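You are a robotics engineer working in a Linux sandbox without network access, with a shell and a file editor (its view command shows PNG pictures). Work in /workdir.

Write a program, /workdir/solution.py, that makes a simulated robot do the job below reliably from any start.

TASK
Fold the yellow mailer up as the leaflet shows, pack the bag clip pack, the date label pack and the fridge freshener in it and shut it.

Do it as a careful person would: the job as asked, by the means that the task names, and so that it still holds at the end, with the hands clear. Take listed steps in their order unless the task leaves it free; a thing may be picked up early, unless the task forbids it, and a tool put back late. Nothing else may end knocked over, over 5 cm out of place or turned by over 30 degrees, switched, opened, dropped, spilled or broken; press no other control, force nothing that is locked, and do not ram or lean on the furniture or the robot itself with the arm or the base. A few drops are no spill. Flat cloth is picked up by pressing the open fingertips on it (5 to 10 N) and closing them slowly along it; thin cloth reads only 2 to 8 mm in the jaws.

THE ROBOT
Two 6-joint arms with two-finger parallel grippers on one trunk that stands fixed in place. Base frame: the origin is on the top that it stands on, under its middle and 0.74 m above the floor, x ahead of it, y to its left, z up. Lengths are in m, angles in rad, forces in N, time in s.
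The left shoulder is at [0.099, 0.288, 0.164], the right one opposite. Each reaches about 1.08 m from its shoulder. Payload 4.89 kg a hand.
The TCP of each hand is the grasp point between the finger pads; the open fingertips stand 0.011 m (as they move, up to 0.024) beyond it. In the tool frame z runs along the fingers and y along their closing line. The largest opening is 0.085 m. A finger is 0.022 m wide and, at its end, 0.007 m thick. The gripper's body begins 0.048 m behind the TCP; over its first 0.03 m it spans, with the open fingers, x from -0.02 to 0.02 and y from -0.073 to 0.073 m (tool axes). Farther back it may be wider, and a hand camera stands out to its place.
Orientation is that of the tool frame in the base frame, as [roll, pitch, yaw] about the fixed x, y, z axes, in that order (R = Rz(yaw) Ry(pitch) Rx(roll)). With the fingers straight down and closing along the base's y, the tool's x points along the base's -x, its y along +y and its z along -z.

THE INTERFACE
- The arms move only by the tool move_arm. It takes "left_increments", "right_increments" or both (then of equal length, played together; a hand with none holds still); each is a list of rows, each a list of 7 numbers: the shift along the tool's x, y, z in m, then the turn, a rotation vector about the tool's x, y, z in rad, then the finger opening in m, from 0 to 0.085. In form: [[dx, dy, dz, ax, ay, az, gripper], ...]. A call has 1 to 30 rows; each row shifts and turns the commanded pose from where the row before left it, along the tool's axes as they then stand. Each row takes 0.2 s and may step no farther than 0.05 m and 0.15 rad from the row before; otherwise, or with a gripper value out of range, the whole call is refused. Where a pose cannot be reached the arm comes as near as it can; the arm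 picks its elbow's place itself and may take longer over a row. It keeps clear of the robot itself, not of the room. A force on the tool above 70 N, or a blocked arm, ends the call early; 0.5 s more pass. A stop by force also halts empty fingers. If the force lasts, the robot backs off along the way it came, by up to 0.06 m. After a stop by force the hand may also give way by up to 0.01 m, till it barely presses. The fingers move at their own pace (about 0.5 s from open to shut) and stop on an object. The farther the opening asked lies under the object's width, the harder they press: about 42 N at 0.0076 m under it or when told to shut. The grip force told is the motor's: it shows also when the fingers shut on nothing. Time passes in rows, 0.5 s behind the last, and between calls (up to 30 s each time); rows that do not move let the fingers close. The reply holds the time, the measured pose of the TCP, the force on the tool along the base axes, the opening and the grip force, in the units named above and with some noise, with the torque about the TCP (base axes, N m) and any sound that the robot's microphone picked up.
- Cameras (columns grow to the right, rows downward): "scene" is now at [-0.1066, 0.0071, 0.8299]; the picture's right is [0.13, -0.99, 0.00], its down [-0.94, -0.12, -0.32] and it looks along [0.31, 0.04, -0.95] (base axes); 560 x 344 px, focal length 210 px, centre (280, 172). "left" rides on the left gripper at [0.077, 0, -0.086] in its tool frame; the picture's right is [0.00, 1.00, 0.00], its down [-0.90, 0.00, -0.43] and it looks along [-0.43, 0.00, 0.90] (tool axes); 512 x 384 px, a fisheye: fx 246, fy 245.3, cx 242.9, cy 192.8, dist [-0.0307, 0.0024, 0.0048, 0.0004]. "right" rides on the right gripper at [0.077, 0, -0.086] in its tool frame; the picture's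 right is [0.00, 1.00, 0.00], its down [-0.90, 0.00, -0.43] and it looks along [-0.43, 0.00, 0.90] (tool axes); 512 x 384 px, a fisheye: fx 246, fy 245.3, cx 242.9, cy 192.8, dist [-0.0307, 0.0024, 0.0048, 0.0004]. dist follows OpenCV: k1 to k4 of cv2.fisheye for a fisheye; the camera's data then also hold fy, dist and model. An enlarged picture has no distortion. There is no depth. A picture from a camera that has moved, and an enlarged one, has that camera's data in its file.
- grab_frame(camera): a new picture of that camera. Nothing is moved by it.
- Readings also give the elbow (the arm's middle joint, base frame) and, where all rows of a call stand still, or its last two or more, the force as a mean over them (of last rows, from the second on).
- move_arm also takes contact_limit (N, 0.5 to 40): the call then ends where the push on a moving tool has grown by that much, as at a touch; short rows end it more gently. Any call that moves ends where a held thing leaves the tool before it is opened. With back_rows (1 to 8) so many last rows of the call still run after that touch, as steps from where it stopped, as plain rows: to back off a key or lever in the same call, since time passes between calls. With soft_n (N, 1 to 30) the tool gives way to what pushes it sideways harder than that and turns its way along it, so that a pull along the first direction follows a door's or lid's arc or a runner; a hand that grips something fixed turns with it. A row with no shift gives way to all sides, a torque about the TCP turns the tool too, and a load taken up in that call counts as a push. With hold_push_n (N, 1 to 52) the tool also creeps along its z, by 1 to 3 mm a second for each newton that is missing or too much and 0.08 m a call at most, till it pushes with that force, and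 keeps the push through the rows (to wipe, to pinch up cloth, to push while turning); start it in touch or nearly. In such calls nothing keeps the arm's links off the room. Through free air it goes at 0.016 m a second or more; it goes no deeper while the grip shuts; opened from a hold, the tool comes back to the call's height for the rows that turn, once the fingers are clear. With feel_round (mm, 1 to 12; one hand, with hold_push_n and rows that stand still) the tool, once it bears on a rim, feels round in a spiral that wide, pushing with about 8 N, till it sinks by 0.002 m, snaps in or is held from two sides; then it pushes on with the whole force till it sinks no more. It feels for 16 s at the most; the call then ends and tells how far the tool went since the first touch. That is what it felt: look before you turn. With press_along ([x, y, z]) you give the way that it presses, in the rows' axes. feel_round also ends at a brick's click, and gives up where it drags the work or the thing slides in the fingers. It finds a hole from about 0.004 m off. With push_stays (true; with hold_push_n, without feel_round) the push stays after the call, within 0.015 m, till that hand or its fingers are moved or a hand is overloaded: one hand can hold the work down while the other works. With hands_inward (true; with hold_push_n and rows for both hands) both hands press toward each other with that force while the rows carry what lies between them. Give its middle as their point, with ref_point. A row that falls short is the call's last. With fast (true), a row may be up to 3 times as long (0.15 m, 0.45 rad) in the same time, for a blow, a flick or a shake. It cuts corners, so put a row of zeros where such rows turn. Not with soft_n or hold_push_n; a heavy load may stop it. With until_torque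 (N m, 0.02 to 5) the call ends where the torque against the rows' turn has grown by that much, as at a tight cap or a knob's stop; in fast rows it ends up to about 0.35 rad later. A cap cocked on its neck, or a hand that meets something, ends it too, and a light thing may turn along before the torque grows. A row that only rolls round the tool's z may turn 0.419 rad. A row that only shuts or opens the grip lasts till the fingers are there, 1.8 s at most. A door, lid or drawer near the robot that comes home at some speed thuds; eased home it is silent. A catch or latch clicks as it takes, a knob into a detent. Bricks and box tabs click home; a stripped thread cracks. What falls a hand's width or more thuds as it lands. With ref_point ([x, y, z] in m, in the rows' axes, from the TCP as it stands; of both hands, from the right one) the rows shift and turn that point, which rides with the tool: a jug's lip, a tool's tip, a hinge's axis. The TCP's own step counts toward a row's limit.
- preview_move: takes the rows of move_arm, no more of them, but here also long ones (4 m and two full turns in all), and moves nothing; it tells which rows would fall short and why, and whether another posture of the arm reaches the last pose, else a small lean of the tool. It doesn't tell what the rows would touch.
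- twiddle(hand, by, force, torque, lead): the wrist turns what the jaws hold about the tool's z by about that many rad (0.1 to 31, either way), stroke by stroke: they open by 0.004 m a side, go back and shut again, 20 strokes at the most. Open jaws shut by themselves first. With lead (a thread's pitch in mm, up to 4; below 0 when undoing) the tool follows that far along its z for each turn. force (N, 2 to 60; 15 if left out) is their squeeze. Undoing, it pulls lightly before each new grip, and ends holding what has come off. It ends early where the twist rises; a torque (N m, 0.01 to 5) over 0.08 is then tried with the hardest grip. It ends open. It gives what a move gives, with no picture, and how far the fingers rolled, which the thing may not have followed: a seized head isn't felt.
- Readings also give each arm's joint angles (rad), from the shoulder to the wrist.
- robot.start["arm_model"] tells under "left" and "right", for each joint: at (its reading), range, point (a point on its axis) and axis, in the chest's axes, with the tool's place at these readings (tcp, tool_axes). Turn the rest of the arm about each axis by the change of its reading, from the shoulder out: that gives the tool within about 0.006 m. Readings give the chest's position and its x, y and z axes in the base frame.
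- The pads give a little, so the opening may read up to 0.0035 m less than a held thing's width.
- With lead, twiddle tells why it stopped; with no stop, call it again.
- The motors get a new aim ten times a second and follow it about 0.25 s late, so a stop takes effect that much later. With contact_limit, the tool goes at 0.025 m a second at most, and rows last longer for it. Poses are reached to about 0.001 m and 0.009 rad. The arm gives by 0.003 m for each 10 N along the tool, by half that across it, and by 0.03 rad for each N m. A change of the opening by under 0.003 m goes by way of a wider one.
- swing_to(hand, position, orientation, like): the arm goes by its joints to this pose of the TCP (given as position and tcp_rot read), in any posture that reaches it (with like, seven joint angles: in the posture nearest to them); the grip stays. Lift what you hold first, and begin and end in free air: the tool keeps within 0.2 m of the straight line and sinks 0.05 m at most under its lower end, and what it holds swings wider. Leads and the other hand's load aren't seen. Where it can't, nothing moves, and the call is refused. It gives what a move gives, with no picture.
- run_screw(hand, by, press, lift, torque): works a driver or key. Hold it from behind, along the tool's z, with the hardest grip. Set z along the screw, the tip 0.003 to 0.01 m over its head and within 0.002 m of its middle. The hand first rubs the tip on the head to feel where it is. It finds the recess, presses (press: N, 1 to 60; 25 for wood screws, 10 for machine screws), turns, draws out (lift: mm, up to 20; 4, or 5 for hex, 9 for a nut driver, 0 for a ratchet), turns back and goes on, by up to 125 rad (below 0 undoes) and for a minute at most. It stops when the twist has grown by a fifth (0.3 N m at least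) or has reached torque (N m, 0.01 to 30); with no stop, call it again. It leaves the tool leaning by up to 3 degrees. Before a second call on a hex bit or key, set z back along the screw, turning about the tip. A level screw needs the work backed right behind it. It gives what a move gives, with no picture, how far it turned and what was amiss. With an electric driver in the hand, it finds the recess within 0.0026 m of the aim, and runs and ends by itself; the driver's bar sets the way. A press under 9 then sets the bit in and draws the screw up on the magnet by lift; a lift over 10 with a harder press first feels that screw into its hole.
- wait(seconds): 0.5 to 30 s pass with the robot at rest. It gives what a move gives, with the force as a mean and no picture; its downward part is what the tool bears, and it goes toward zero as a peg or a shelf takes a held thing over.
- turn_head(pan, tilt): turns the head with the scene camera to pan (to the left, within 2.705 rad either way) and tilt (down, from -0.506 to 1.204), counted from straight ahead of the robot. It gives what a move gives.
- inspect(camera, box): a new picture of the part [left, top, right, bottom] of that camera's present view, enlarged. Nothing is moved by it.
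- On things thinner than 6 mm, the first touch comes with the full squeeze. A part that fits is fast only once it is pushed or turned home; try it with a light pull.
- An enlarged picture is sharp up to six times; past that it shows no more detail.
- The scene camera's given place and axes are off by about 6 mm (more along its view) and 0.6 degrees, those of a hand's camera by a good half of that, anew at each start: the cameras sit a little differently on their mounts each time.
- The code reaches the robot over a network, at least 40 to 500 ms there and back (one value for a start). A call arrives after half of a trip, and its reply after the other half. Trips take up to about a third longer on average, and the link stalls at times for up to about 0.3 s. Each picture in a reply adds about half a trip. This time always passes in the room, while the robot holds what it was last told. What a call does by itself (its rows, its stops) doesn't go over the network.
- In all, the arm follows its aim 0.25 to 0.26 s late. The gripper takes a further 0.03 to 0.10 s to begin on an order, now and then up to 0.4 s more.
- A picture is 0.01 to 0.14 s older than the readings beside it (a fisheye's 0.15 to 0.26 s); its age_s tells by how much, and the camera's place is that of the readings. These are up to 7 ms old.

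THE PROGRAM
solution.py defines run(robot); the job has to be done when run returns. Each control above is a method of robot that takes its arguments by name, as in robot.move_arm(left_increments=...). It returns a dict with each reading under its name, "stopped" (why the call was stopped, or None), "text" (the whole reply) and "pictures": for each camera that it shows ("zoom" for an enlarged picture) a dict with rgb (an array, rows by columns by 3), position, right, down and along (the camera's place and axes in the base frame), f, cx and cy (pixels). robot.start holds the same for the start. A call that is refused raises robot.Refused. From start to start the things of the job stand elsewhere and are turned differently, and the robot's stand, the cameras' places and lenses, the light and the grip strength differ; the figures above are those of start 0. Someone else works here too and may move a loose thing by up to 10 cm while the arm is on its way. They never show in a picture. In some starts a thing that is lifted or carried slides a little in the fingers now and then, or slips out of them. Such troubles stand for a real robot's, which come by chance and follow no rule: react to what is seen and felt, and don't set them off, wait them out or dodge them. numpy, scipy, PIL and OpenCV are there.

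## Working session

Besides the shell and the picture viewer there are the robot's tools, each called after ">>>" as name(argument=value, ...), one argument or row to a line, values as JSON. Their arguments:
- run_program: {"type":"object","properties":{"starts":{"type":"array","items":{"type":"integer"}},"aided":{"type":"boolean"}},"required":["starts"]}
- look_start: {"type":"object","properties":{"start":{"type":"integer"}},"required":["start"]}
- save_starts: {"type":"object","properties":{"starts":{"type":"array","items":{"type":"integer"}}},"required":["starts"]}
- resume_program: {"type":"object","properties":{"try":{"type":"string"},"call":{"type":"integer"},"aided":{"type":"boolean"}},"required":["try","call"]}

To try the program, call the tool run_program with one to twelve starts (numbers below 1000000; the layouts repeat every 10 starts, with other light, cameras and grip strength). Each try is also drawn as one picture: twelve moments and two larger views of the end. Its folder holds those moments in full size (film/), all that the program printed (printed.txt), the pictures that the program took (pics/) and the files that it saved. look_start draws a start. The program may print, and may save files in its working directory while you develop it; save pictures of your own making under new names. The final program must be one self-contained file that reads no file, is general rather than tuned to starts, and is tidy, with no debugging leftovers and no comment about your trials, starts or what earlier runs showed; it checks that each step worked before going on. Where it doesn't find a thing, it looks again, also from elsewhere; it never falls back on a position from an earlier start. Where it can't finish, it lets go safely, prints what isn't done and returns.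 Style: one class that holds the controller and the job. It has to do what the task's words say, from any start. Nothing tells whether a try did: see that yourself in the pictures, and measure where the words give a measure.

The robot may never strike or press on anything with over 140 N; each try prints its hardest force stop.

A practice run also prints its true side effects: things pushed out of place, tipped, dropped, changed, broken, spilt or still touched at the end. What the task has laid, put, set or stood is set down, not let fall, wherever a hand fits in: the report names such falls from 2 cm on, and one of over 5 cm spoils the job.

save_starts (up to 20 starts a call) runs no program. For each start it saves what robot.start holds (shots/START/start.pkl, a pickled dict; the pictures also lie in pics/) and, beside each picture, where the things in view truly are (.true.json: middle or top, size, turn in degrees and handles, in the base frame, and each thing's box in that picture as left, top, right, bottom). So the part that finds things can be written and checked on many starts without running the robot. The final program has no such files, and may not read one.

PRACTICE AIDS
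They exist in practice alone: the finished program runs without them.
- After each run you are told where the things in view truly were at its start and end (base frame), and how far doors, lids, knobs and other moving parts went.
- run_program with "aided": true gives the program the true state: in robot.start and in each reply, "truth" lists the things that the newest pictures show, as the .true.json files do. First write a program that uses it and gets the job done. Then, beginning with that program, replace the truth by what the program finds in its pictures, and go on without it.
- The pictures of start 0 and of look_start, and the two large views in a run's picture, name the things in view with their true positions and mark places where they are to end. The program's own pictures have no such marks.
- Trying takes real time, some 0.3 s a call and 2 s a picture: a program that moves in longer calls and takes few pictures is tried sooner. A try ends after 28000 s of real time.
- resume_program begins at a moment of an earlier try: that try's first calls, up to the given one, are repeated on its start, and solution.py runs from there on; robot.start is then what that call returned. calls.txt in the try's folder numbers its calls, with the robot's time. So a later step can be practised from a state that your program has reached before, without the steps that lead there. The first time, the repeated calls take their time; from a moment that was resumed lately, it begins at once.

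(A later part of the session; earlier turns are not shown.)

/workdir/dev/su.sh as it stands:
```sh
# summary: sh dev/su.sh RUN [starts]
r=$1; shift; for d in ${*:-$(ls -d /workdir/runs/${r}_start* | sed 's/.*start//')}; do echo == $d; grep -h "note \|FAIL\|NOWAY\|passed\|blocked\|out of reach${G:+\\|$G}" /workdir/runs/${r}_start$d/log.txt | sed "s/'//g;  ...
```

>>> run_program(
  starts=[20,21,22,23,24,25,26,27,28,29],
  aided=true,
)

```text
start 20: the program ran to its end; ended at 1401 s after 706 calls; force stops 0; side effects: none; picture: runs/066_start20/film.png
truly, at the start (base frame, m): yellow mailer middle [0.229, 0.067, 0.002], turned 110.0 degrees; bag clip pack middle [0.227, -0.279, 0.009], turned 176.0 degrees; yellow mailer inside top [0.226, 0.066, 0.003], turned 110.0 degrees; date label pack middle [0.047, -0.17, 0.008], turned 105.0 degrees; fridge freshener middle [0.195, 0.426, 0.009], turned 147.0 degrees; yellow mailer left front ear middle [0.358, -0.019, 0.002], turned to -0.0 degrees (shut 90.0, open 0.0); yellow mailer left inner wall middle [0.304, -0.139, 0.002], turned to 0.0 degrees (shut 90.0, open 0.0); yellow mailer right front ear middle [0.273, 0.216, 0.002], turned to -0.0 degrees (shut 90.0, open 0.0); yellow mailer left wall top middle [0.291, -0.102, 0.002], turned to 0.0 degrees (shut 90.0, open 0.0)
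truly, at the end (base frame, m): 
truly, parts that move: yellow mailer left front ear turns from 90 (shut) to 0 (open) degrees: -0 at the start, -45.7 to 154.2 on the way, 90 at the end; yellow mailer left inner wall turns from 90 (shut) to 0 (open) degrees: 0 at the start, 0 to 135.2 on the way, 103.3 at the end; yellow mailer right front ear turns from 90 (shut) to 0 (open) degrees: -0 at the start, -45.7 to 153.7 on the way, 89.5 at the end; yellow mailer left wall top turns from 90 (shut) to 0 (open) degrees: 0 at the start, -1 to 80.5 on the way, 75.9 at the end; yellow mailer left outer wall turns from 90 (shut) to 0 (open) degrees: -0 at the start, -1.9 to 90.5 on the way, 89.8 at the end; yellow mailer left back ear turns from 90 (shut) to 0 (open) degrees: 0 at the start, -14.4 to 150.1 on the way, 89.5 at the end; yellow mailer left lid wing turns from 90 (shut) to 0 (open) degrees: 0 at the start, -0.1 to 171.1 on the way, 91 at the end; yellow mailer tuck flap turns from 90 (shut) to 0 (open) degrees: -0 at the start, -1 to 103 on the way, 85.3 at the end
The mailer is folded, packed and shut.

start 21: the program ran to its end; ended at 436 s after 183 calls; force stops 0; side effects: none; picture: runs/066_start21/film.png
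truly, at the start (base frame, m): yellow mailer middle [0.169, 0.082, 0.002], turned 64.0 degrees; bag clip pack middle [0.133, -0.245, 0.009], turned 42.0 degrees; yellow mailer inside top [0.165, 0.084, 0.003], turned 64.0 degrees; date label pack middle [0.261, -0.181, 0.008], turned 174.0 degrees; fridge freshener middle [0.259, 0.446, 0.009], turned -126.0 degrees; yellow mailer front wall middle [0.253, 0.042, 0.002], turned to -0.0 degrees (shut 90.0, open 0.0); yellow mailer right front ear middle [0.306, 0.155, 0.002], turned to -0.0 degrees (shut 90.0, open 0.0); yellow mailer left front ear middle [0.198, -0.071, 0.002], turned to -0.0 degrees (shut 90.0, open 0.0)
truly, at the end (base frame, m): yellow mailer middle [0.329, -0.101, 0.002], turned 13.0 degrees; bag clip pack middle [-0.2, -0.302, 0.009], turned 91.0 degrees; yellow mailer inside top [0.328, -0.097, 0.003], turned 13.0 degrees; date label pack middle [-0.125, -0.173, 0.008], turned -180.0 degrees; fridge freshener middle [0.259, 0.446, 0.009], turned -126.0 degrees
truly, parts that move: yellow mailer front wall turns from 90 (shut) to 0 (open) degrees: -0 at the start, -0 to 0.3 on the way, 0.3 at the end; yellow mailer right front ear turns from 90 (shut) to 0 (open) degrees: -0 at the start, -0 to 0.4 on the way, 0.4 at the end; yellow mailer left front ear turns from 90 (shut) to 0 (open) degrees: -0 at the start, -0 to 0.2 on the way, 0.2 at the end; yellow mailer right inner wall turns from 90 (shut) to 0 (open) degrees: 0 at the start, 0 to 0 on the way, 0 at the end; yellow mailer right wall top turns from 90 (shut) to 0 (open) degrees: 0 at the start, 0 to 0 on the way, -0 at the end; yellow mailer left inner wall turns from 90 (shut) to 0 (open) degrees: 0 at the start, 0 to 0.1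 on the way, 0.1 at the end; yellow mailer left wall top turns from 90 (shut) to 0 (open) degrees: 0 at the start, -0.1 to 0 on the way, -0.1 at the end; yellow mailer left outer wall turns from 90 (shut) to 0 (open) degrees: -0 at the start, -0 to -0 on the way, 0 at the end
Not done: laying the blank out, the front wall, the back wall, the first side wall, the second side wall, packing the date label pack, packing the fridge freshener, packing the bag clip pack, shutting the lid (the mailer is not seen well enough).

start 22: the program ran to its end; ended at 1243 s after 715 calls; force stops 0; side effects: kit box flap is still touched; picture: runs/066_start22/film.png
truly, at the start (base frame, m): yellow mailer middle [0.201, -0.021, 0.002], turned 77.0 degrees; bag clip pack middle [0.32, -0.263, 0.009], turned 91.0 degrees; yellow mailer inside top [0.197, -0.02, 0.003], turned 77.0 degrees; date label pack middle [0.007, -0.228, 0.008], turned 171.0 degrees; fridge freshener middle [0.165, 0.285, 0.009], turned -110.0 degrees; yellow mailer right front ear middle [0.319, 0.08, 0.002], turned to -0.0 degrees (shut 90.0, open 0.0); yellow mailer right inner wall middle [0.251, 0.192, 0.002], turned to 0.0 degrees (shut 90.0, open 0.0); yellow mailer front wall middle [0.292, -0.042, 0.002], turned to -0.0 degrees (shut 90.0, open 0.0); yellow mailer right wall top middle [0.242, 0.154, 0.002], turned to 0.0 degrees (shut 90.0, open 0.0); yellow mailer right outer wall middle [0.233, 0.115, 0.002], turned to -0.0 degrees (shut 90.0, open 0.0)
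truly, at the end (base frame, m): yellow mailer middle [0.235, 0.0, 0.002], turned -91.0 degrees; bag clip pack middle [0.241, -0.004, 0.045], turned -90.0 degrees; yellow mailer inside top [0.239, 0.0, 0.003], turned -91.0 degrees; date label pack middle [0.237, -0.001, 0.011], turned 0.0 degrees; fridge freshener middle [0.242, -0.001, 0.028], turned -180.0 degrees; yellow mailer tuck flap middle [0.269, 0.0, 0.209], turned to 35.1 degrees (shut 90.0, open 0.0); yellow mailer lid middle [0.295, -0.001, 0.129], turned to 10.7 degrees (shut 90.0, open 0.0); yellow mailer right lid wing middle [0.266, -0.093, 0.126], turned to 88.2 degrees (shut 90.0, open 0.0); yellow mailer left lid wing middle [0.27, 0.093, 0.126], turned to 87.4 degrees (shut 90.0, open 0.0); yellow mailer right wall top middle [0.233, -0.1, 0.075], turned to 82.1 degrees (shut 90.0, open 0.0); yellow mailer left wall top middle [0.237, 0.1, 0.075], turned to 82.8 degrees (shut 90.0, open 0.0); yellow mailer back wall middle [0.295, -0.001, 0.038], turned to 83.8 degrees (shut 90.0, open 0.0); yellow mailer front wall middle [0.178, 0.001, 0.038], turned to 89.9 degrees (shut 90.0, open 0.0); yellow mailer right inner wall middle [0.233, -0.096, 0.04], turned to 97.3 degrees (shut 90.0, open 0.0); yellow mailer left inner wall middle [0.237, 0.097, 0.039], turned to 96.6 degrees (shut 90.0, open 0.0); yellow mailer right back ear middle [0.268, -0.101, 0.039], turned to 89.5 degrees (shut 90.0, open 0.0)
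truly, parts that move: yellow mailer right front ear turns from 90 (shut) to 0 (open) degrees: -0 at the start, -44.8 to 158.3 on the way, 89.5 at the end; yellow mailer right inner wall turns from 90 (shut) to 0 (open) degrees: 0 at the start, -0.1 to 136.3 on the way, 97.3 at the end; yellow mailer front wall turns from 90 (shut) to 0 (open) degrees: -0 at the start, -0 to 151.7 on the way, 89.9 at the end; yellow mailer right wall top turns from 90 (shut) to 0 (open) degrees: 0 at the start, -1.4 to 82.2 on the way, 82.1 at the end; yellow mailer right outer wall turns from 90 (shut) to 0 (open) degrees: -0 at the start, -0 to 90.4 on the way, 89.7 at the end; yellow mailer left lid wing turns from 90 (shut) to 0 (open) degrees: 0 at the start, 0 to 167.2 on the way, 87.4 at the end; yellow mailer left back ear turns from 90 (shut) to 0 (open) degrees: 0 at the start, -11.7 to 146.8 on the way, 89.5 at the end; yellow mailer left inner wall turns from 90 (shut) to 0 (open) degrees: 0 at the start, -0.1 to 133.2 on the way, 96.6 at the end
Not done: shutting the lid (there is no free way for the right hand).
The right hand stays where it is: there is no free way for the right hand

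start 23: the program ran to its end; ended at 1086 s after 571 calls; force stops 0; side effects: none; picture: runs/066_start23/film.png
truly, at the start (base frame, m): yellow mailer middle [0.232, 0.069, 0.002], turned 76.0 degrees; bag clip pack middle [0.182, -0.338, 0.009], turned -71.0 degrees; yellow mailer inside top [0.228, 0.07, 0.003], turned 76.0 degrees; date label pack middle [0.053, -0.198, 0.008], turned -74.0 degrees; fridge freshener middle [0.287, 0.451, 0.009], turned 50.0 degrees
truly, at the end (base frame, m): 
truly, parts that move: yellow mailer right inner wall turns from 90 (shut) to 0 (open) degrees: 0 at the start, -0.1 to 135.6 on the way, 99.2 at the end; yellow mailer right wall top turns from 90 (shut) to 0 (open) degrees: 0 at the start, -0.4 to 80.9 on the way, 79.8 at the end; yellow mailer left inner wall turns from 90 (shut) to 0 (open) degrees: 0 at the start, 0 to 133.3 on the way, 100.6 at the end; yellow mailer left back ear turns from 90 (shut) to 0 (open) degrees: 0 at the start, -13.5 to 152.1 on the way, 89.5 at the end; yellow mailer left wall top turns from 90 (shut) to 0 (open) degrees: 0 at the start, -1.3 to 85 on the way, 78.7 at the end; yellow mailer left lid wing turns from 90 (shut) to 0 (open) degrees: 0 at the start, 0 to 169.3 on the way, 89.7 at the end; yellow mailer left outer wall turns from 90 (shut) to 0 (open) degrees: -0 at the start, -2.1 to 90.5 on the way, 89.7 at the end; yellow mailer left front ear turns from 90 (shut) to 0 (open) degrees: -0 at the start, -44.2 to 153.9 on the way, 89.5 at the end
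The mailer is folded, packed and shut.

start 24: the program ran to its end; ended at 147 s after 92 calls; force stops 0; side effects: none; picture: runs/066_start24/film.png
truly, at the start (base frame, m): yellow mailer middle [0.188, 0.16, 0.002], turned 107.0 degrees; bag clip pack middle [0.087, -0.101, 0.009], turned 25.0 degrees; yellow mailer inside top [0.184, 0.159, 0.003], turned 107.0 degrees; date label pack middle [0.105, -0.245, 0.008], turned -137.0 degrees; fridge freshener middle [0.279, 0.497, 0.009], turned 130.0 degrees; yellow mailer left front ear middle [0.313, 0.068, 0.002], turned to -0.0 degrees (shut 90.0, open 0.0); yellow mailer front wall middle [0.277, 0.188, 0.002], turned to -0.0 degrees (shut 90.0, open 0.0); yellow mailer left wall top middle [0.242, -0.011, 0.002], turned to 0.0 degrees (shut 90.0, open 0.0); yellow mailer left outer wall middle [0.23, 0.027, 0.002], turned to -0.0 degrees (shut 90.0, open 0.0); yellow mailer left inner wall middle [0.254, -0.049, 0.002], turned to 0.0 degrees (shut 90.0, open 0.0); yellow mailer right front ear middle [0.238, 0.307, 0.002], turned to -0.0 degrees (shut 90.0, open 0.0); yellow mailer left back ear middle [0.138, 0.013, 0.002], turned to 0.0 degrees (shut 90.0, open 0.0); yellow mailer right inner wall middle [0.123, 0.369, 0.002], turned to 0.0 degrees (shut 90.0, open 0.0); yellow mailer right wall top middle [0.135, 0.332, 0.002], turned to 0.0 degrees (shut 90.0, open 0.0)
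truly, at the end (base frame, m): yellow mailer middle [0.188, 0.16, 0.002], turned 107.0 degrees; bag clip pack middle [-0.151, -0.224, 0.009], turned 90.0 degrees; yellow mailer inside top [0.184, 0.159, 0.003], turned 107.0 degrees; date label pack middle [-0.2, -0.072, 0.008], turned -135.0 degrees; fridge freshener middle [0.279, 0.497, 0.009], turned 130.0 degrees; yellow mailer tuck flap middle [-0.072, 0.079, 0.002], turned to -0.0 degrees (shut 90.0, open 0.0); yellow mailer left lid wing middle [0.048, -0.008, 0.002], turned to 0.0 degrees (shut 90.0, open 0.0); yellow mailer lid middle [0.012, 0.105, 0.002], turned to -0.0 degrees (shut 90.0, open 0.0); yellow mailer right lid wing middle [-0.023, 0.219, 0.002], turned to 0.0 degrees (shut 90.0, open 0.0); yellow mailer left back ear middle [0.138, 0.013, 0.002], turned to 0.0 degrees (shut 90.0, open 0.0); yellow mailer back wall middle [0.099, 0.133, 0.002], turned to -0.0 degrees (shut 90.0, open 0.0); yellow mailer right back ear middle [0.064, 0.252, 0.002], turned to 0.0 degrees (shut 90.0, open 0.0); yellow mailer right front ear middle [0.238, 0.307, 0.002], turned to -0.0 degrees (shut 90.0, open 0.0); yellow mailer left outer wall middle [0.23, 0.027, 0.002], turned to -0.0 degrees (shut 90.0, open 0.0)
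truly, parts that move: yellow mailer left front ear turns from 90 (shut) to 0 (open) degrees: -0 at the start, -0 to -0 on the way, -0 at the end; yellow mailer front wall turns from 90 (shut) to 0 (open) degrees: -0 at the start, -0 to -0 on the way, -0 at the end; yellow mailer left wall top turns from 90 (shut) to 0 (open) degrees: 0 at the start, 0 to 0 on the way, 0 at the end; yellow mailer left outer wall turns from 90 (shut) to 0 (open) degrees: -0 at the start, -0 to -0 on the way, -0 at the end; yellow mailer left inner wall turns from 90 (shut) to 0 (open) degrees: 0 at the start, 0 to 0 on the way, 0 at the end; yellow mailer right front ear turns from 90 (shut) to 0 (open) degrees: -0 at the start, -0 to -0 on the way, -0 at the end; yellow mailer left back ear turns from 90 (shut) to 0 (open) degrees: 0 at the start, 0 to 0 on the way, 0 at the end; yellow mailer right inner wall turns from 90 (shut) to 0 (open) degrees: 0 at the start, 0 to 0 on the way, 0 at the end
Not done: laying the blank out, the front wall, the back wall, the first side wall, the second side wall, packing the date label pack, packing the fridge freshener, packing the bag clip pack, shutting the lid (the hands find no hold on the blank to slide it).
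The right hand stays where it is: a move was stopped: out of reach

start 25: the program ran to its end; ended at 1135 s after 631 calls; force stops 0; side effects: none; picture: runs/066_start25/film.png
truly, at the start (base frame, m): yellow mailer middle [0.193, -0.019, 0.002], turned -72.0 degrees; bag clip pack middle [0.088, 0.272, 0.009], turned -177.0 degrees; yellow mailer inside top [0.197, -0.018, 0.003], turned -72.0 degrees; date label pack middle [0.251, 0.233, 0.008], turned -133.0 degrees; fridge freshener middle [0.109, -0.266, 0.009], turned -61.0 degrees; yellow mailer tuck flap middle [0.453, 0.063, 0.002], turned to -0.0 degrees (shut 90.0, open 0.0); yellow mailer left lid wing middle [0.333, 0.15, 0.002], turned to 0.0 degrees (shut 90.0, open 0.0); yellow mailer right lid wing middle [0.405, -0.077, 0.002], turned to 0.0 degrees (shut 90.0, open 0.0); yellow mailer lid middle [0.369, 0.037, 0.002], turned to -0.0 degrees (shut 90.0, open 0.0); mailer leaflet middle [0.427, -0.448, 0.133], turned -101.0 degrees; yellow mailer left back ear middle [0.243, 0.128, 0.002], turned to 0.0 degrees (shut 90.0, open 0.0); yellow mailer right back ear middle [0.318, -0.111, 0.002], turned to 0.0 degrees (shut 90.0, open 0.0); yellow mailer back wall middle [0.282, 0.009, 0.002], turned to -0.0 degrees (shut 90.0, open 0.0)
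truly, at the end (base frame, m): yellow mailer middle [0.238, -0.106, 0.002], turned -106.0 degrees; date label pack middle [0.247, -0.108, 0.011], turned -17.0 degrees; fridge freshener middle [0.244, -0.107, 0.028], turned -17.0 degrees; mailer leaflet middle [0.427, -0.448, 0.133], turned -101.0 degrees; yellow mailer right lid wing middle [0.219, -0.224, 0.112], turned to -16.6 degrees (shut 90.0, open 0.0); yellow mailer right wall top middle [0.21, -0.202, 0.075], turned to 87.4 degrees (shut 90.0, open 0.0); yellow mailer lid middle [0.248, -0.109, 0.106], turned to 54.0 degrees (shut 90.0, open 0.0); yellow mailer tuck flap middle [0.179, -0.089, 0.156], turned to 1.6 degrees (shut 90.0, open 0.0); yellow mailer right outer wall middle [0.209, -0.205, 0.038], turned to 89.6 degrees (shut 90.0, open 0.0); yellow mailer right inner wall middle [0.211, -0.199, 0.039], turned to 92.1 degrees (shut 90.0, open 0.0)
truly, parts that move: yellow mailer tuck flap turns from 90 (shut) to 0 (open) degrees: -0 at the start, -0 to 11.5 on the way, 1.6 at the end; yellow mailer left lid wing turns from 90 (shut) to 0 (open) degrees: 0 at the start, -37.7 to 0.2 on the way, -21.4 at the end; yellow mailer right lid wing turns from 90 (shut) to 0 (open) degrees: 0 at the start, -32.6 to 1.5 on the way, -16.6 at the end; yellow mailer lid turns from 90 (shut) to 0 (open) degrees: -0 at the start, -36.1 to 88.3 on the way, 54 at the end; yellow mailer left back ear turns from 90 (shut) to 0 (open) degrees: 0 at the start, -12.6 to 156.1 on the way, 89.5 at the end; yellow mailer right back ear turns from 90 (shut) to 0 (open) degrees: 0 at the start, -12.6 to 151.6 on the way, 89.5 at the end; yellow mailer back wall turns from 90 (shut) to 0 (open) degrees: -0 at the start, -0.1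 to 143.7 on the way, 91 at the end; yellow mailer right inner wall turns from 90 (shut) to 0 (open) degrees: 0 at the start, 0 to 132.1 on the way, 92.1 at the end
Not done: shutting the lid (the mailer is not seen well enough).

start 26: the program ran to its end; ended at 1099 s after 642 calls; force stops 1, the hardest at 71 N; side effects: none; picture: runs/066_start26/film.png
truly, at the start (base frame, m): yellow mailer middle [0.17, -0.064, 0.002], turned -115.0 degrees; bag clip pack middle [0.002, 0.188, 0.009], turned -103.0 degrees; yellow mailer inside top [0.173, -0.065, 0.003], turned -115.0 degrees; date label pack middle [0.151, 0.232, 0.008], turned -128.0 degrees; fridge freshener middle [0.231, -0.327, 0.009], turned -81.0 degrees; mailer leaflet middle [0.469, -0.49, 0.133], turned -102.0 degrees; yellow mailer tuck flap middle [0.416, -0.179, 0.002], turned to -0.0 degrees (shut 90.0, open 0.0); yellow mailer right lid wing middle [0.286, -0.249, 0.002], turned to 0.0 degrees (shut 90.0, open 0.0); yellow mailer lid middle [0.337, -0.142, 0.002], turned to -0.0 degrees (shut 90.0, open 0.0); yellow mailer left lid wing middle [0.387, -0.033, 0.002], turned to 0.0 degrees (shut 90.0, open 0.0); yellow mailer back wall middle [0.254, -0.103, 0.002], turned to -0.0 degrees (shut 90.0, open 0.0); yellow mailer right back ear middle [0.2, -0.216, 0.002], turned to 0.0 degrees (shut 90.0, open 0.0); yellow mailer left back ear middle [0.305, 0.011, 0.002], turned to 0.0 degrees (shut 90.0, open 0.0); yellow mailer left inner wall middle [0.262, 0.135, 0.002], turned to 0.0 degrees (shut 90.0, open 0.0); yellow mailer left wall top middle [0.246, 0.099, 0.002], turned to 0.0 degrees (shut 90.0, open 0.0); yellow mailer left outer wall middle [0.229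, 0.063, 0.002], turned to -0.0 degrees (shut 90.0, open 0.0)
truly, at the end (base frame, m): yellow mailer middle [0.269, -0.016, 0.002], turned -111.0 degrees; bag clip pack middle [0.279, -0.013, 0.045], turned 69.0 degrees; fridge freshener middle [0.274, -0.013, 0.028], turned -20.0 degrees; mailer leaflet middle [0.472, -0.489, 0.133], turned -103.0 degrees; yellow mailer right lid wing middle [0.242, -0.133, 0.114], turned to -15.9 degrees (shut 90.0, open 0.0); yellow mailer left lid wing middle [0.328, 0.087, 0.115], turned to -20.3 degrees (shut 90.0, open 0.0)
truly, parts that move: yellow mailer tuck flap turns from 90 (shut) to 0 (open) degrees: -0 at the start, -0 to 52.9 on the way, 25.7 at the end; yellow mailer right lid wing turns from 90 (shut) to 0 (open) degrees: 0 at the start, -33 to 1.4 on the way, -15.9 at the end; yellow mailer lid turns from 90 (shut) to 0 (open) degrees: -0 at the start, -36.3 to 87.1 on the way, 51.1 at the end; yellow mailer left lid wing turns from 90 (shut) to 0 (open) degrees: 0 at the start, -37.6 to 0.3 on the way, -20.3 at the end; yellow mailer back wall turns from 90 (shut) to 0 (open) degrees: -0 at the start, -0 to 143.4 on the way, 91 at the end; yellow mailer right back ear turns from 90 (shut) to 0 (open) degrees: 0 at the start, -12.1 to 150.8 on the way, 89.5 at the end; yellow mailer left back ear turns from 90 (shut) to 0 (open) degrees: 0 at the start, -12.1 to 158.8 on the way, 89.5 at the end; yellow mailer left inner wall turns from 90 (shut) to 0 (open) degrees: 0 at the start, -0.1 to 136.1 on the way, 99.1 at the end
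Not done: shutting the lid (the mailer is not seen well enough).

start 27: the program ran to its end; ended at 640 s after 388 calls; force stops 0; side effects: none; picture: runs/066_start27/film.png
truly, at the start (base frame, m): yellow mailer middle [0.038, -0.175, 0.002], turned -93.0 degrees; bag clip pack middle [0.198, 0.066, 0.009], turned -108.0 degrees; yellow mailer inside top [0.042, -0.175, 0.003], turned -93.0 degrees; date label pack middle [0.177, 0.257, 0.008], turned 135.0 degrees; fridge freshener middle [-0.013, -0.657, 0.009], turned -106.0 degrees; mailer leaflet middle [0.343, -0.623, 0.133], turned -104.0 degrees; yellow mailer right lid wing middle [0.214, -0.305, 0.002], turned to 0.0 degrees (shut 90.0, open 0.0); yellow mailer tuck flap middle [0.309, -0.191, 0.002], turned to -0.0 degrees (shut 90.0, open 0.0); yellow mailer left lid wing middle [0.228, -0.067, 0.002], turned to 0.0 degrees (shut 90.0, open 0.0); yellow mailer right back ear middle [0.122, -0.305, 0.002], turned to 0.0 degrees (shut 90.0, open 0.0); yellow mailer lid middle [0.222, -0.186, 0.002], turned to -0.0 degrees (shut 90.0, open 0.0); yellow mailer back wall middle [0.131, -0.18, 0.002], turned to -0.0 degrees (shut 90.0, open 0.0); yellow mailer left back ear middle [0.137, -0.055, 0.002], turned to 0.0 degrees (shut 90.0, open 0.0); yellow mailer right outer wall middle [0.029, -0.315, 0.002], turned to -0.0 degrees (shut 90.0, open 0.0)
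truly, at the end (base frame, m): yellow mailer middle [0.4, 0.245, 0.047], turned -134.0 degrees; bag clip pack middle [0.515, -0.101, 0.009], turned -45.0 degrees; yellow mailer inside top [0.402, 0.243, 0.045], turned -134.0 degrees; date label pack middle [0.417, 0.405, 0.008], turned 47.0 degrees; fridge freshener middle [-0.013, -0.657, 0.009], turned -106.0 degrees; yellow mailer left front ear middle [0.474, 0.344, 0.124], turned to -17.2 degrees (shut 90.0, open 0.0); yellow mailer front wall middle [0.392, 0.251, 0.117], turned to 83.2 degrees (shut 90.0, open 0.0); yellow mailer tuck flap middle [0.506, 0.137, 0.172], turned to -13.5 degrees (shut 90.0, open 0.0); yellow mailer left outer wall middle [0.497, 0.346, 0.049], turned to -3.1 degrees (shut 90.0, open 0.0); yellow mailer right front ear middle [0.334, 0.168, 0.096], turned to 89.5 degrees (shut 90.0, open 0.0); yellow mailer left wall top middle [0.523, 0.376, 0.048], turned to -5.8 degrees (shut 90.0, open 0.0); mailer leaflet middle [0.343, -0.623, 0.133], turned -104.0 degrees; yellow mailer left lid wing middle [0.566, 0.248, 0.094], turned to -3.4 degrees (shut 90.0, open 0.0); yellow mailer left inner wall middle [0.545, 0.408, 0.044], turned to -3.8 degrees (shut 90.0, open 0.0); yellow mailer lid middle [0.482, 0.164, 0.092], turned to 40.1 degrees (shut 90.0, open 0.0); yellow mailer right wall top middle [0.37, 0.133, 0.091], turned to 77.2 degrees (shut 90.0, open 0.0)
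truly, parts that move: yellow mailer right lid wing turns from 90 (shut) to 0 (open) degrees: 0 at the start, -28.7 to 12.9 on the way, -13.1 at the end; yellow mailer tuck flap turns from 90 (shut) to 0 (open) degrees: -0 at the start, -52.3 to 11.5 on the way, -13.5 at the end; yellow mailer left lid wing turns from 90 (shut) to 0 (open) degrees: 0 at the start, -21.5 to 0.3 on the way, -3.4 at the end; yellow mailer right back ear turns from 90 (shut) to 0 (open) degrees: 0 at the start, -10.9 to 150.8 on the way, 89.8 at the end; yellow mailer lid turns from 90 (shut) to 0 (open) degrees: -0 at the start, -0 to 73.6 on the way, 40.1 at the end; yellow mailer back wall turns from 90 (shut) to 0 (open) degrees: -0 at the start, -0.4 to 142.8 on the way, 82.3 at the end; yellow mailer left back ear turns from 90 (shut) to 0 (open) degrees: 0 at the start, -10.9 to 2 on the way, 0.9 at the end; yellow mailer right outer wall turns from 90 (shut) to 0 (open) degrees: -0 at the start, -0.1 to 90.5 on the way, 89.7 at the end
Not done: the second side wall, packing the date label pack, packing the fridge freshener, packing the bag clip pack, shutting the lid (the mailer is not seen well enough).

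start 28: the program ran to its end; ended at 615 s after 381 calls; force stops 0; side effects: none; picture: runs/066_start28/film.png
truly, at the start (base frame, m): yellow mailer middle [0.179, -0.065, 0.002], turned -111.0 degrees; bag clip pack middle [0.041, 0.141, 0.009], turned -61.0 degrees; yellow mailer inside top [0.183, -0.067, 0.003], turned -111.0 degrees; date label pack middle [0.154, 0.31, 0.008], turned -151.0 degrees; fridge freshener middle [0.196, -0.426, 0.009], turned 176.0 degrees; yellow mailer tuck flap middle [0.433, -0.165, 0.002], turned to -0.0 degrees (shut 90.0, open 0.0); yellow mailer right lid wing middle [0.307, -0.244, 0.002], turned to 0.0 degrees (shut 90.0, open 0.0); mailer leaflet middle [0.444, -0.553, 0.133], turned -101.0 degrees; yellow mailer lid middle [0.351, -0.133, 0.002], turned to -0.0 degrees (shut 90.0, open 0.0); yellow mailer left lid wing middle [0.394, -0.022, 0.002], turned to 0.0 degrees (shut 90.0, open 0.0); yellow mailer left back ear middle [0.31, 0.018, 0.002], turned to 0.0 degrees (shut 90.0, open 0.0); yellow mailer right back ear middle [0.219, -0.215, 0.002], turned to 0.0 degrees (shut 90.0, open 0.0); yellow mailer back wall middle [0.266, -0.099, 0.002], turned to -0.0 degrees (shut 90.0, open 0.0); yellow mailer left inner wall middle [0.259, 0.138, 0.002], turned to 0.0 degrees (shut 90.0, open 0.0); yellow mailer left wall top middle [0.245, 0.102, 0.002], turned to 0.0 degrees (shut 90.0, open 0.0); yellow mailer left outer wall middle [0.23, 0.065, 0.002], turned to -0.0 degrees (shut 90.0, open 0.0)
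truly, at the end (base frame, m): yellow mailer middle [0.508, 0.172, 0.002], turned -99.0 degrees; bag clip pack middle [-0.03, 0.149, 0.009], turned -180.0 degrees; yellow mailer inside top [0.512, 0.171, 0.003], turned -99.0 degrees; date label pack middle [0.422, 0.403, 0.008], turned -135.0 degrees; fridge freshener middle [0.196, -0.426, 0.009], turned 176.0 degrees; yellow mailer tuck flap middle [0.51, 0.172, 0.201], turned to -0.1 degrees (shut 90.0, open 0.0); mailer leaflet middle [0.444, -0.553, 0.133], turned -101.0 degrees; yellow mailer left lid wing middle [0.573, 0.282, 0.125], turned to -9.9 degrees (shut 90.0, open 0.0); yellow mailer left front ear middle [0.46, 0.305, 0.035], turned to -19.5 degrees (shut 90.0, open 0.0); yellow mailer lid middle [0.549, 0.165, 0.123], turned to 34.3 degrees (shut 90.0, open 0.0); yellow mailer front wall middle [0.448, 0.182, 0.038], turned to 83.2 degrees (shut 90.0, open 0.0); yellow mailer left inner wall middle [0.544, 0.388, 0.002], turned to 0.4 degrees (shut 90.0, open 0.0); yellow mailer left wall top middle [0.537, 0.35, 0.002], turned to 0.2 degrees (shut 90.0, open 0.0); yellow mailer left outer wall middle [0.531, 0.31, 0.002], turned to 0.0 degrees (shut 90.0, open 0.0)
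truly, parts that move: yellow mailer tuck flap turns from 90 (shut) to 0 (open) degrees: -0 at the start, -0.1 to 11.9 on the way, -0.1 at the end; yellow mailer right lid wing turns from 90 (shut) to 0 (open) degrees: 0 at the start, -0.4 to 8.2 on the way, 2.5 at the end; yellow mailer lid turns from 90 (shut) to 0 (open) degrees: -0 at the start, -0.1 to 63.2 on the way, 34.3 at the end; yellow mailer left lid wing turns from 90 (shut) to 0 (open) degrees: 0 at the start, -22.3 to 0.2 on the way, -9.9 at the end; yellow mailer left back ear turns from 90 (shut) to 0 (open) degrees: 0 at the start, -12.5 to 1.9 on the way, 1.6 at the end; yellow mailer right back ear turns from 90 (shut) to 0 (open) degrees: 0 at the start, -12.5 to 151.6 on the way, 89.7 at the end; yellow mailer back wall turns from 90 (shut) to 0 (open) degrees: -0 at the start, -0 to 143.5 on the way, 82.4 at the end; yellow mailer left inner wall turns from 90 (shut) to 0 (open) degrees: 0 at the start, 0 to 0.4 on the way, 0.4 at the end
Not done: the second side wall, packing the date label pack, packing the fridge freshener, packing the bag clip pack, shutting the lid (the mailer has been moved).

start 29: the program ran to its end; ended at 970 s after 559 calls; force stops 0; side effects: none; picture: runs/066_start29/film.png
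truly, at the start (base frame, m): yellow mailer middle [0.202, -0.008, 0.002], turned 101.0 degrees; bag clip pack middle [0.078, -0.279, 0.009], turned 113.0 degrees; yellow mailer inside top [0.198, -0.009, 0.003], turned 101.0 degrees; date label pack middle [0.217, -0.343, 0.008], turned 121.0 degrees; fridge freshener middle [0.183, 0.369, 0.009], turned 88.0 degrees; yellow mailer front wall middle [0.293, 0.009, 0.002], turned to -0.0 degrees (shut 90.0, open 0.0); yellow mailer right front ear middle [0.269, 0.132, 0.002], turned to -0.0 degrees (shut 90.0, open 0.0); yellow mailer left front ear middle [0.315, -0.114, 0.002], turned to -0.0 degrees (shut 90.0, open 0.0)
truly, at the end (base frame, m): yellow mailer middle [0.236, -0.002, 0.002], turned -90.0 degrees; bag clip pack middle [-0.197, -0.062, 0.009], turned 44.0 degrees; yellow mailer inside top [0.24, -0.002, 0.003], turned -90.0 degrees; date label pack middle [0.242, -0.003, 0.011], turned 180.0 degrees; fridge freshener middle [0.244, -0.004, 0.028], turned 1.0 degrees; yellow mailer right lid wing middle [0.323, -0.122, 0.124], turned to -3.3 degrees (shut 90.0, open 0.0); yellow mailer left lid wing middle [0.321, 0.117, 0.125], turned to 0.5 degrees (shut 90.0, open 0.0); yellow mailer tuck flap middle [0.353, -0.002, 0.207], turned to 0.6 degrees (shut 90.0, open 0.0)
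truly, parts that move: yellow mailer front wall turns from 90 (shut) to 0 (open) degrees: -0 at the start, -0 to 151.6 on the way, 89.5 at the end; yellow mailer right front ear turns from 90 (shut) to 0 (open) degrees: -0 at the start, -44.8 to 155.3 on the way, 89.5 at the end; yellow mailer left front ear turns from 90 (shut) to 0 (open) degrees: -0 at the start, -44.8 to 152.3 on the way, 89.5 at the end; yellow mailer left inner wall turns from 90 (shut) to 0 (open) degrees: 0 at the start, 0 to 133.1 on the way, 102.4 at the end; yellow mailer left wall top turns from 90 (shut) to 0 (open) degrees: 0 at the start, -1.1 to 83.7 on the way, 76.8 at the end; yellow mailer left outer wall turns from 90 (shut) to 0 (open) degrees: -0 at the start, -2.5 to 90.5 on the way, 89.7 at the end; yellow mailer left back ear turns from 90 (shut) to 0 (open) degrees: 0 at the start, -14.2 to 150.9 on the way, 89.5 at the end; yellow mailer left lid wing turns from 90 (shut) to 0 (open) degrees: 0 at the start, 0 to 0.8 on the way, 0.5 at the end
Not done: packing the bag clip pack, shutting the lid (a move was stopped: out of reach).
```

```bash
cd /workdir && wc -l src/*.py && sh dev/su.sh 066
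```

```text
   266 src/00_head.py
   118 src/05_paths.py
   237 src/07_sight.py
   288 src/10_motion.py
   268 src/15_look.py
   271 src/20_packs.py
   214 src/30_fold.py
   213 src/40_sides.py
   101 src/50_lid.py
    43 src/60_job.py
  2019 total
== 20
the card lies too flat for a finger to get under it [front_wall, fold_front, under_edge]
the bag clip pack has slipped out [pack_in]
the mailer is not seen well enough [shut, fold_wing, locate, locate]
the mailer has been moved [shut, fold_wing, hold_and_approach, confirm, confirm]
== 21
the mailer is not seen well enough [lay_out, slide_blank, locate, locate]
7    the mailer is not seen well enough [locate, locate]
== 22
the card lies too flat for a finger to get under it [front_wall, fold_front, under_edge]
a wing of the lid does not stay in [shut, fold_wing]
4    the mailer is not seen well enough [locate, locate]
a wing of the lid does not stay in [shut, fold_wing]
a move was stopped: out of reach [shut, fold_flap, go, go_both]
NOWAY left [0.278 0.001 0.197] [ 0.91  0.03 -0.41] q [1.31 0.21 2.31 3.   2.67 2.62] [ 24.   7. -11.  25.   8. 114.] other [ 0.22 -0.12  0.14]
NOWAY left [0.281 0.002 0.273] [ 0.09  0.   -1.  ] q [ 0.84 -0.11  1.82  1.77  1.64  2.43] [115.  65. 203.  67.  36. 114.] other [ 0.22 -0.12  0.14]
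there is no free way for the right hand [shut, fold_flap, hold_and_approach, approach, travel, plan, plan]
NOWAY left [0.278 0.001 0.197] [ 0.91  0.03 -0.41] q [1.31 0.21 2.31 3.   2.67 2.62] [ 24.   7. -11.  32.   1. 114.] other [ 0.22 -0.13  0.18]
NOWAY left [0.36 0.4  0.38] [-0. -0. -1.] q [-0.4  -0.51  1.79  1.28  1.57 -0.46] [179.  68. 126. 317. 125. 114.] other [ 0.22 -0.13  0.18]
== 23
the mailer is not seen well enough [shut, fold_wing, locate, locate]
== 24
8    the hands find no hold on the blank to slide it [lay_out, slide_blank, stroke, stroke]
== 25
the mailer is not seen well enough [shut, fold_wing, locate, locate]
7    the mailer is not seen well enough [locate, locate]
== 26
the mailer has been moved [lay_out, slide_blank, confirm, confirm]
the card lies too flat for a finger to get under it [front_wall, fold_front, under_edge]
the bag clip pack was not taken up [pack_in]
a wing of the lid does not stay in [shut, fold_wing]
913.3 travel r [-27  54 235] e [ 22.8 122.2 134.8] F [-1  0  0] w50.6  5 (right hand): the force on the tool passed 
a move was stopped: stopped in row 5 (right hand): the force on the tool passed its limit at 71 N (the readings are from after the stop)[shut, bring_to_middle, bring_t
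the fingers missed the wall [shut, bring_to_middle, bring_to, shift_box, pinch_front, squeeze]
5    the mailer is not seen well enough [locate, locate]
== 27
260.7 raise_back l [ 54 201 222] e [ -0.9 -21.   -3. ] F [ 0 -1  0] w0.0 H[ 7  1 13] 14 (left hand): the arm was blocked (hand on  the left wrist leant on something, up t
a move was stopped: stopped in row 14 (left hand): the arm was blocked (hand on something outside)[back_wall, raise_back, follow, go, go_both]
292.0 draw_back l [ 79 155  80] e [ -0.1 -39.5 -31. ] F [-1  0  0] w0.0 H[0 1 8] 3 (left hand): the arm was blocked (hand on s the left wrist leant on something, up to 56
2    the mailer has been moved [side_wall, bend_lid_back, hold_and_approach, confirm, confirm]
the lid does not stay back [side_wall, bend_lid_back]
the mailer has been moved [side_wall, bend_lid_back, hold_and_approach, confirm, confirm]
the lid does not stay back [side_wall, bend_lid_back]
the right hand finds nothing to press on [side_wall, bend_lid_back, go, go_both, move, move, bear_down]
2    the mailer is not seen well enough [locate, locate]
== 28
the mailer has been moved [side_wall, bend_lid_back, hold_and_approach, confirm, confirm]
2    the lid does not stay back [side_wall, bend_lid_back]
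5    the mailer has been moved [side_wall, bend_lid_back, hold_and_approach, confirm, confirm]
== 29
the mailer has been moved [lay_out, slide_blank, confirm, confirm]
8    a move was stopped: out of reach [pack_in, take, travel, go, go_both]
```

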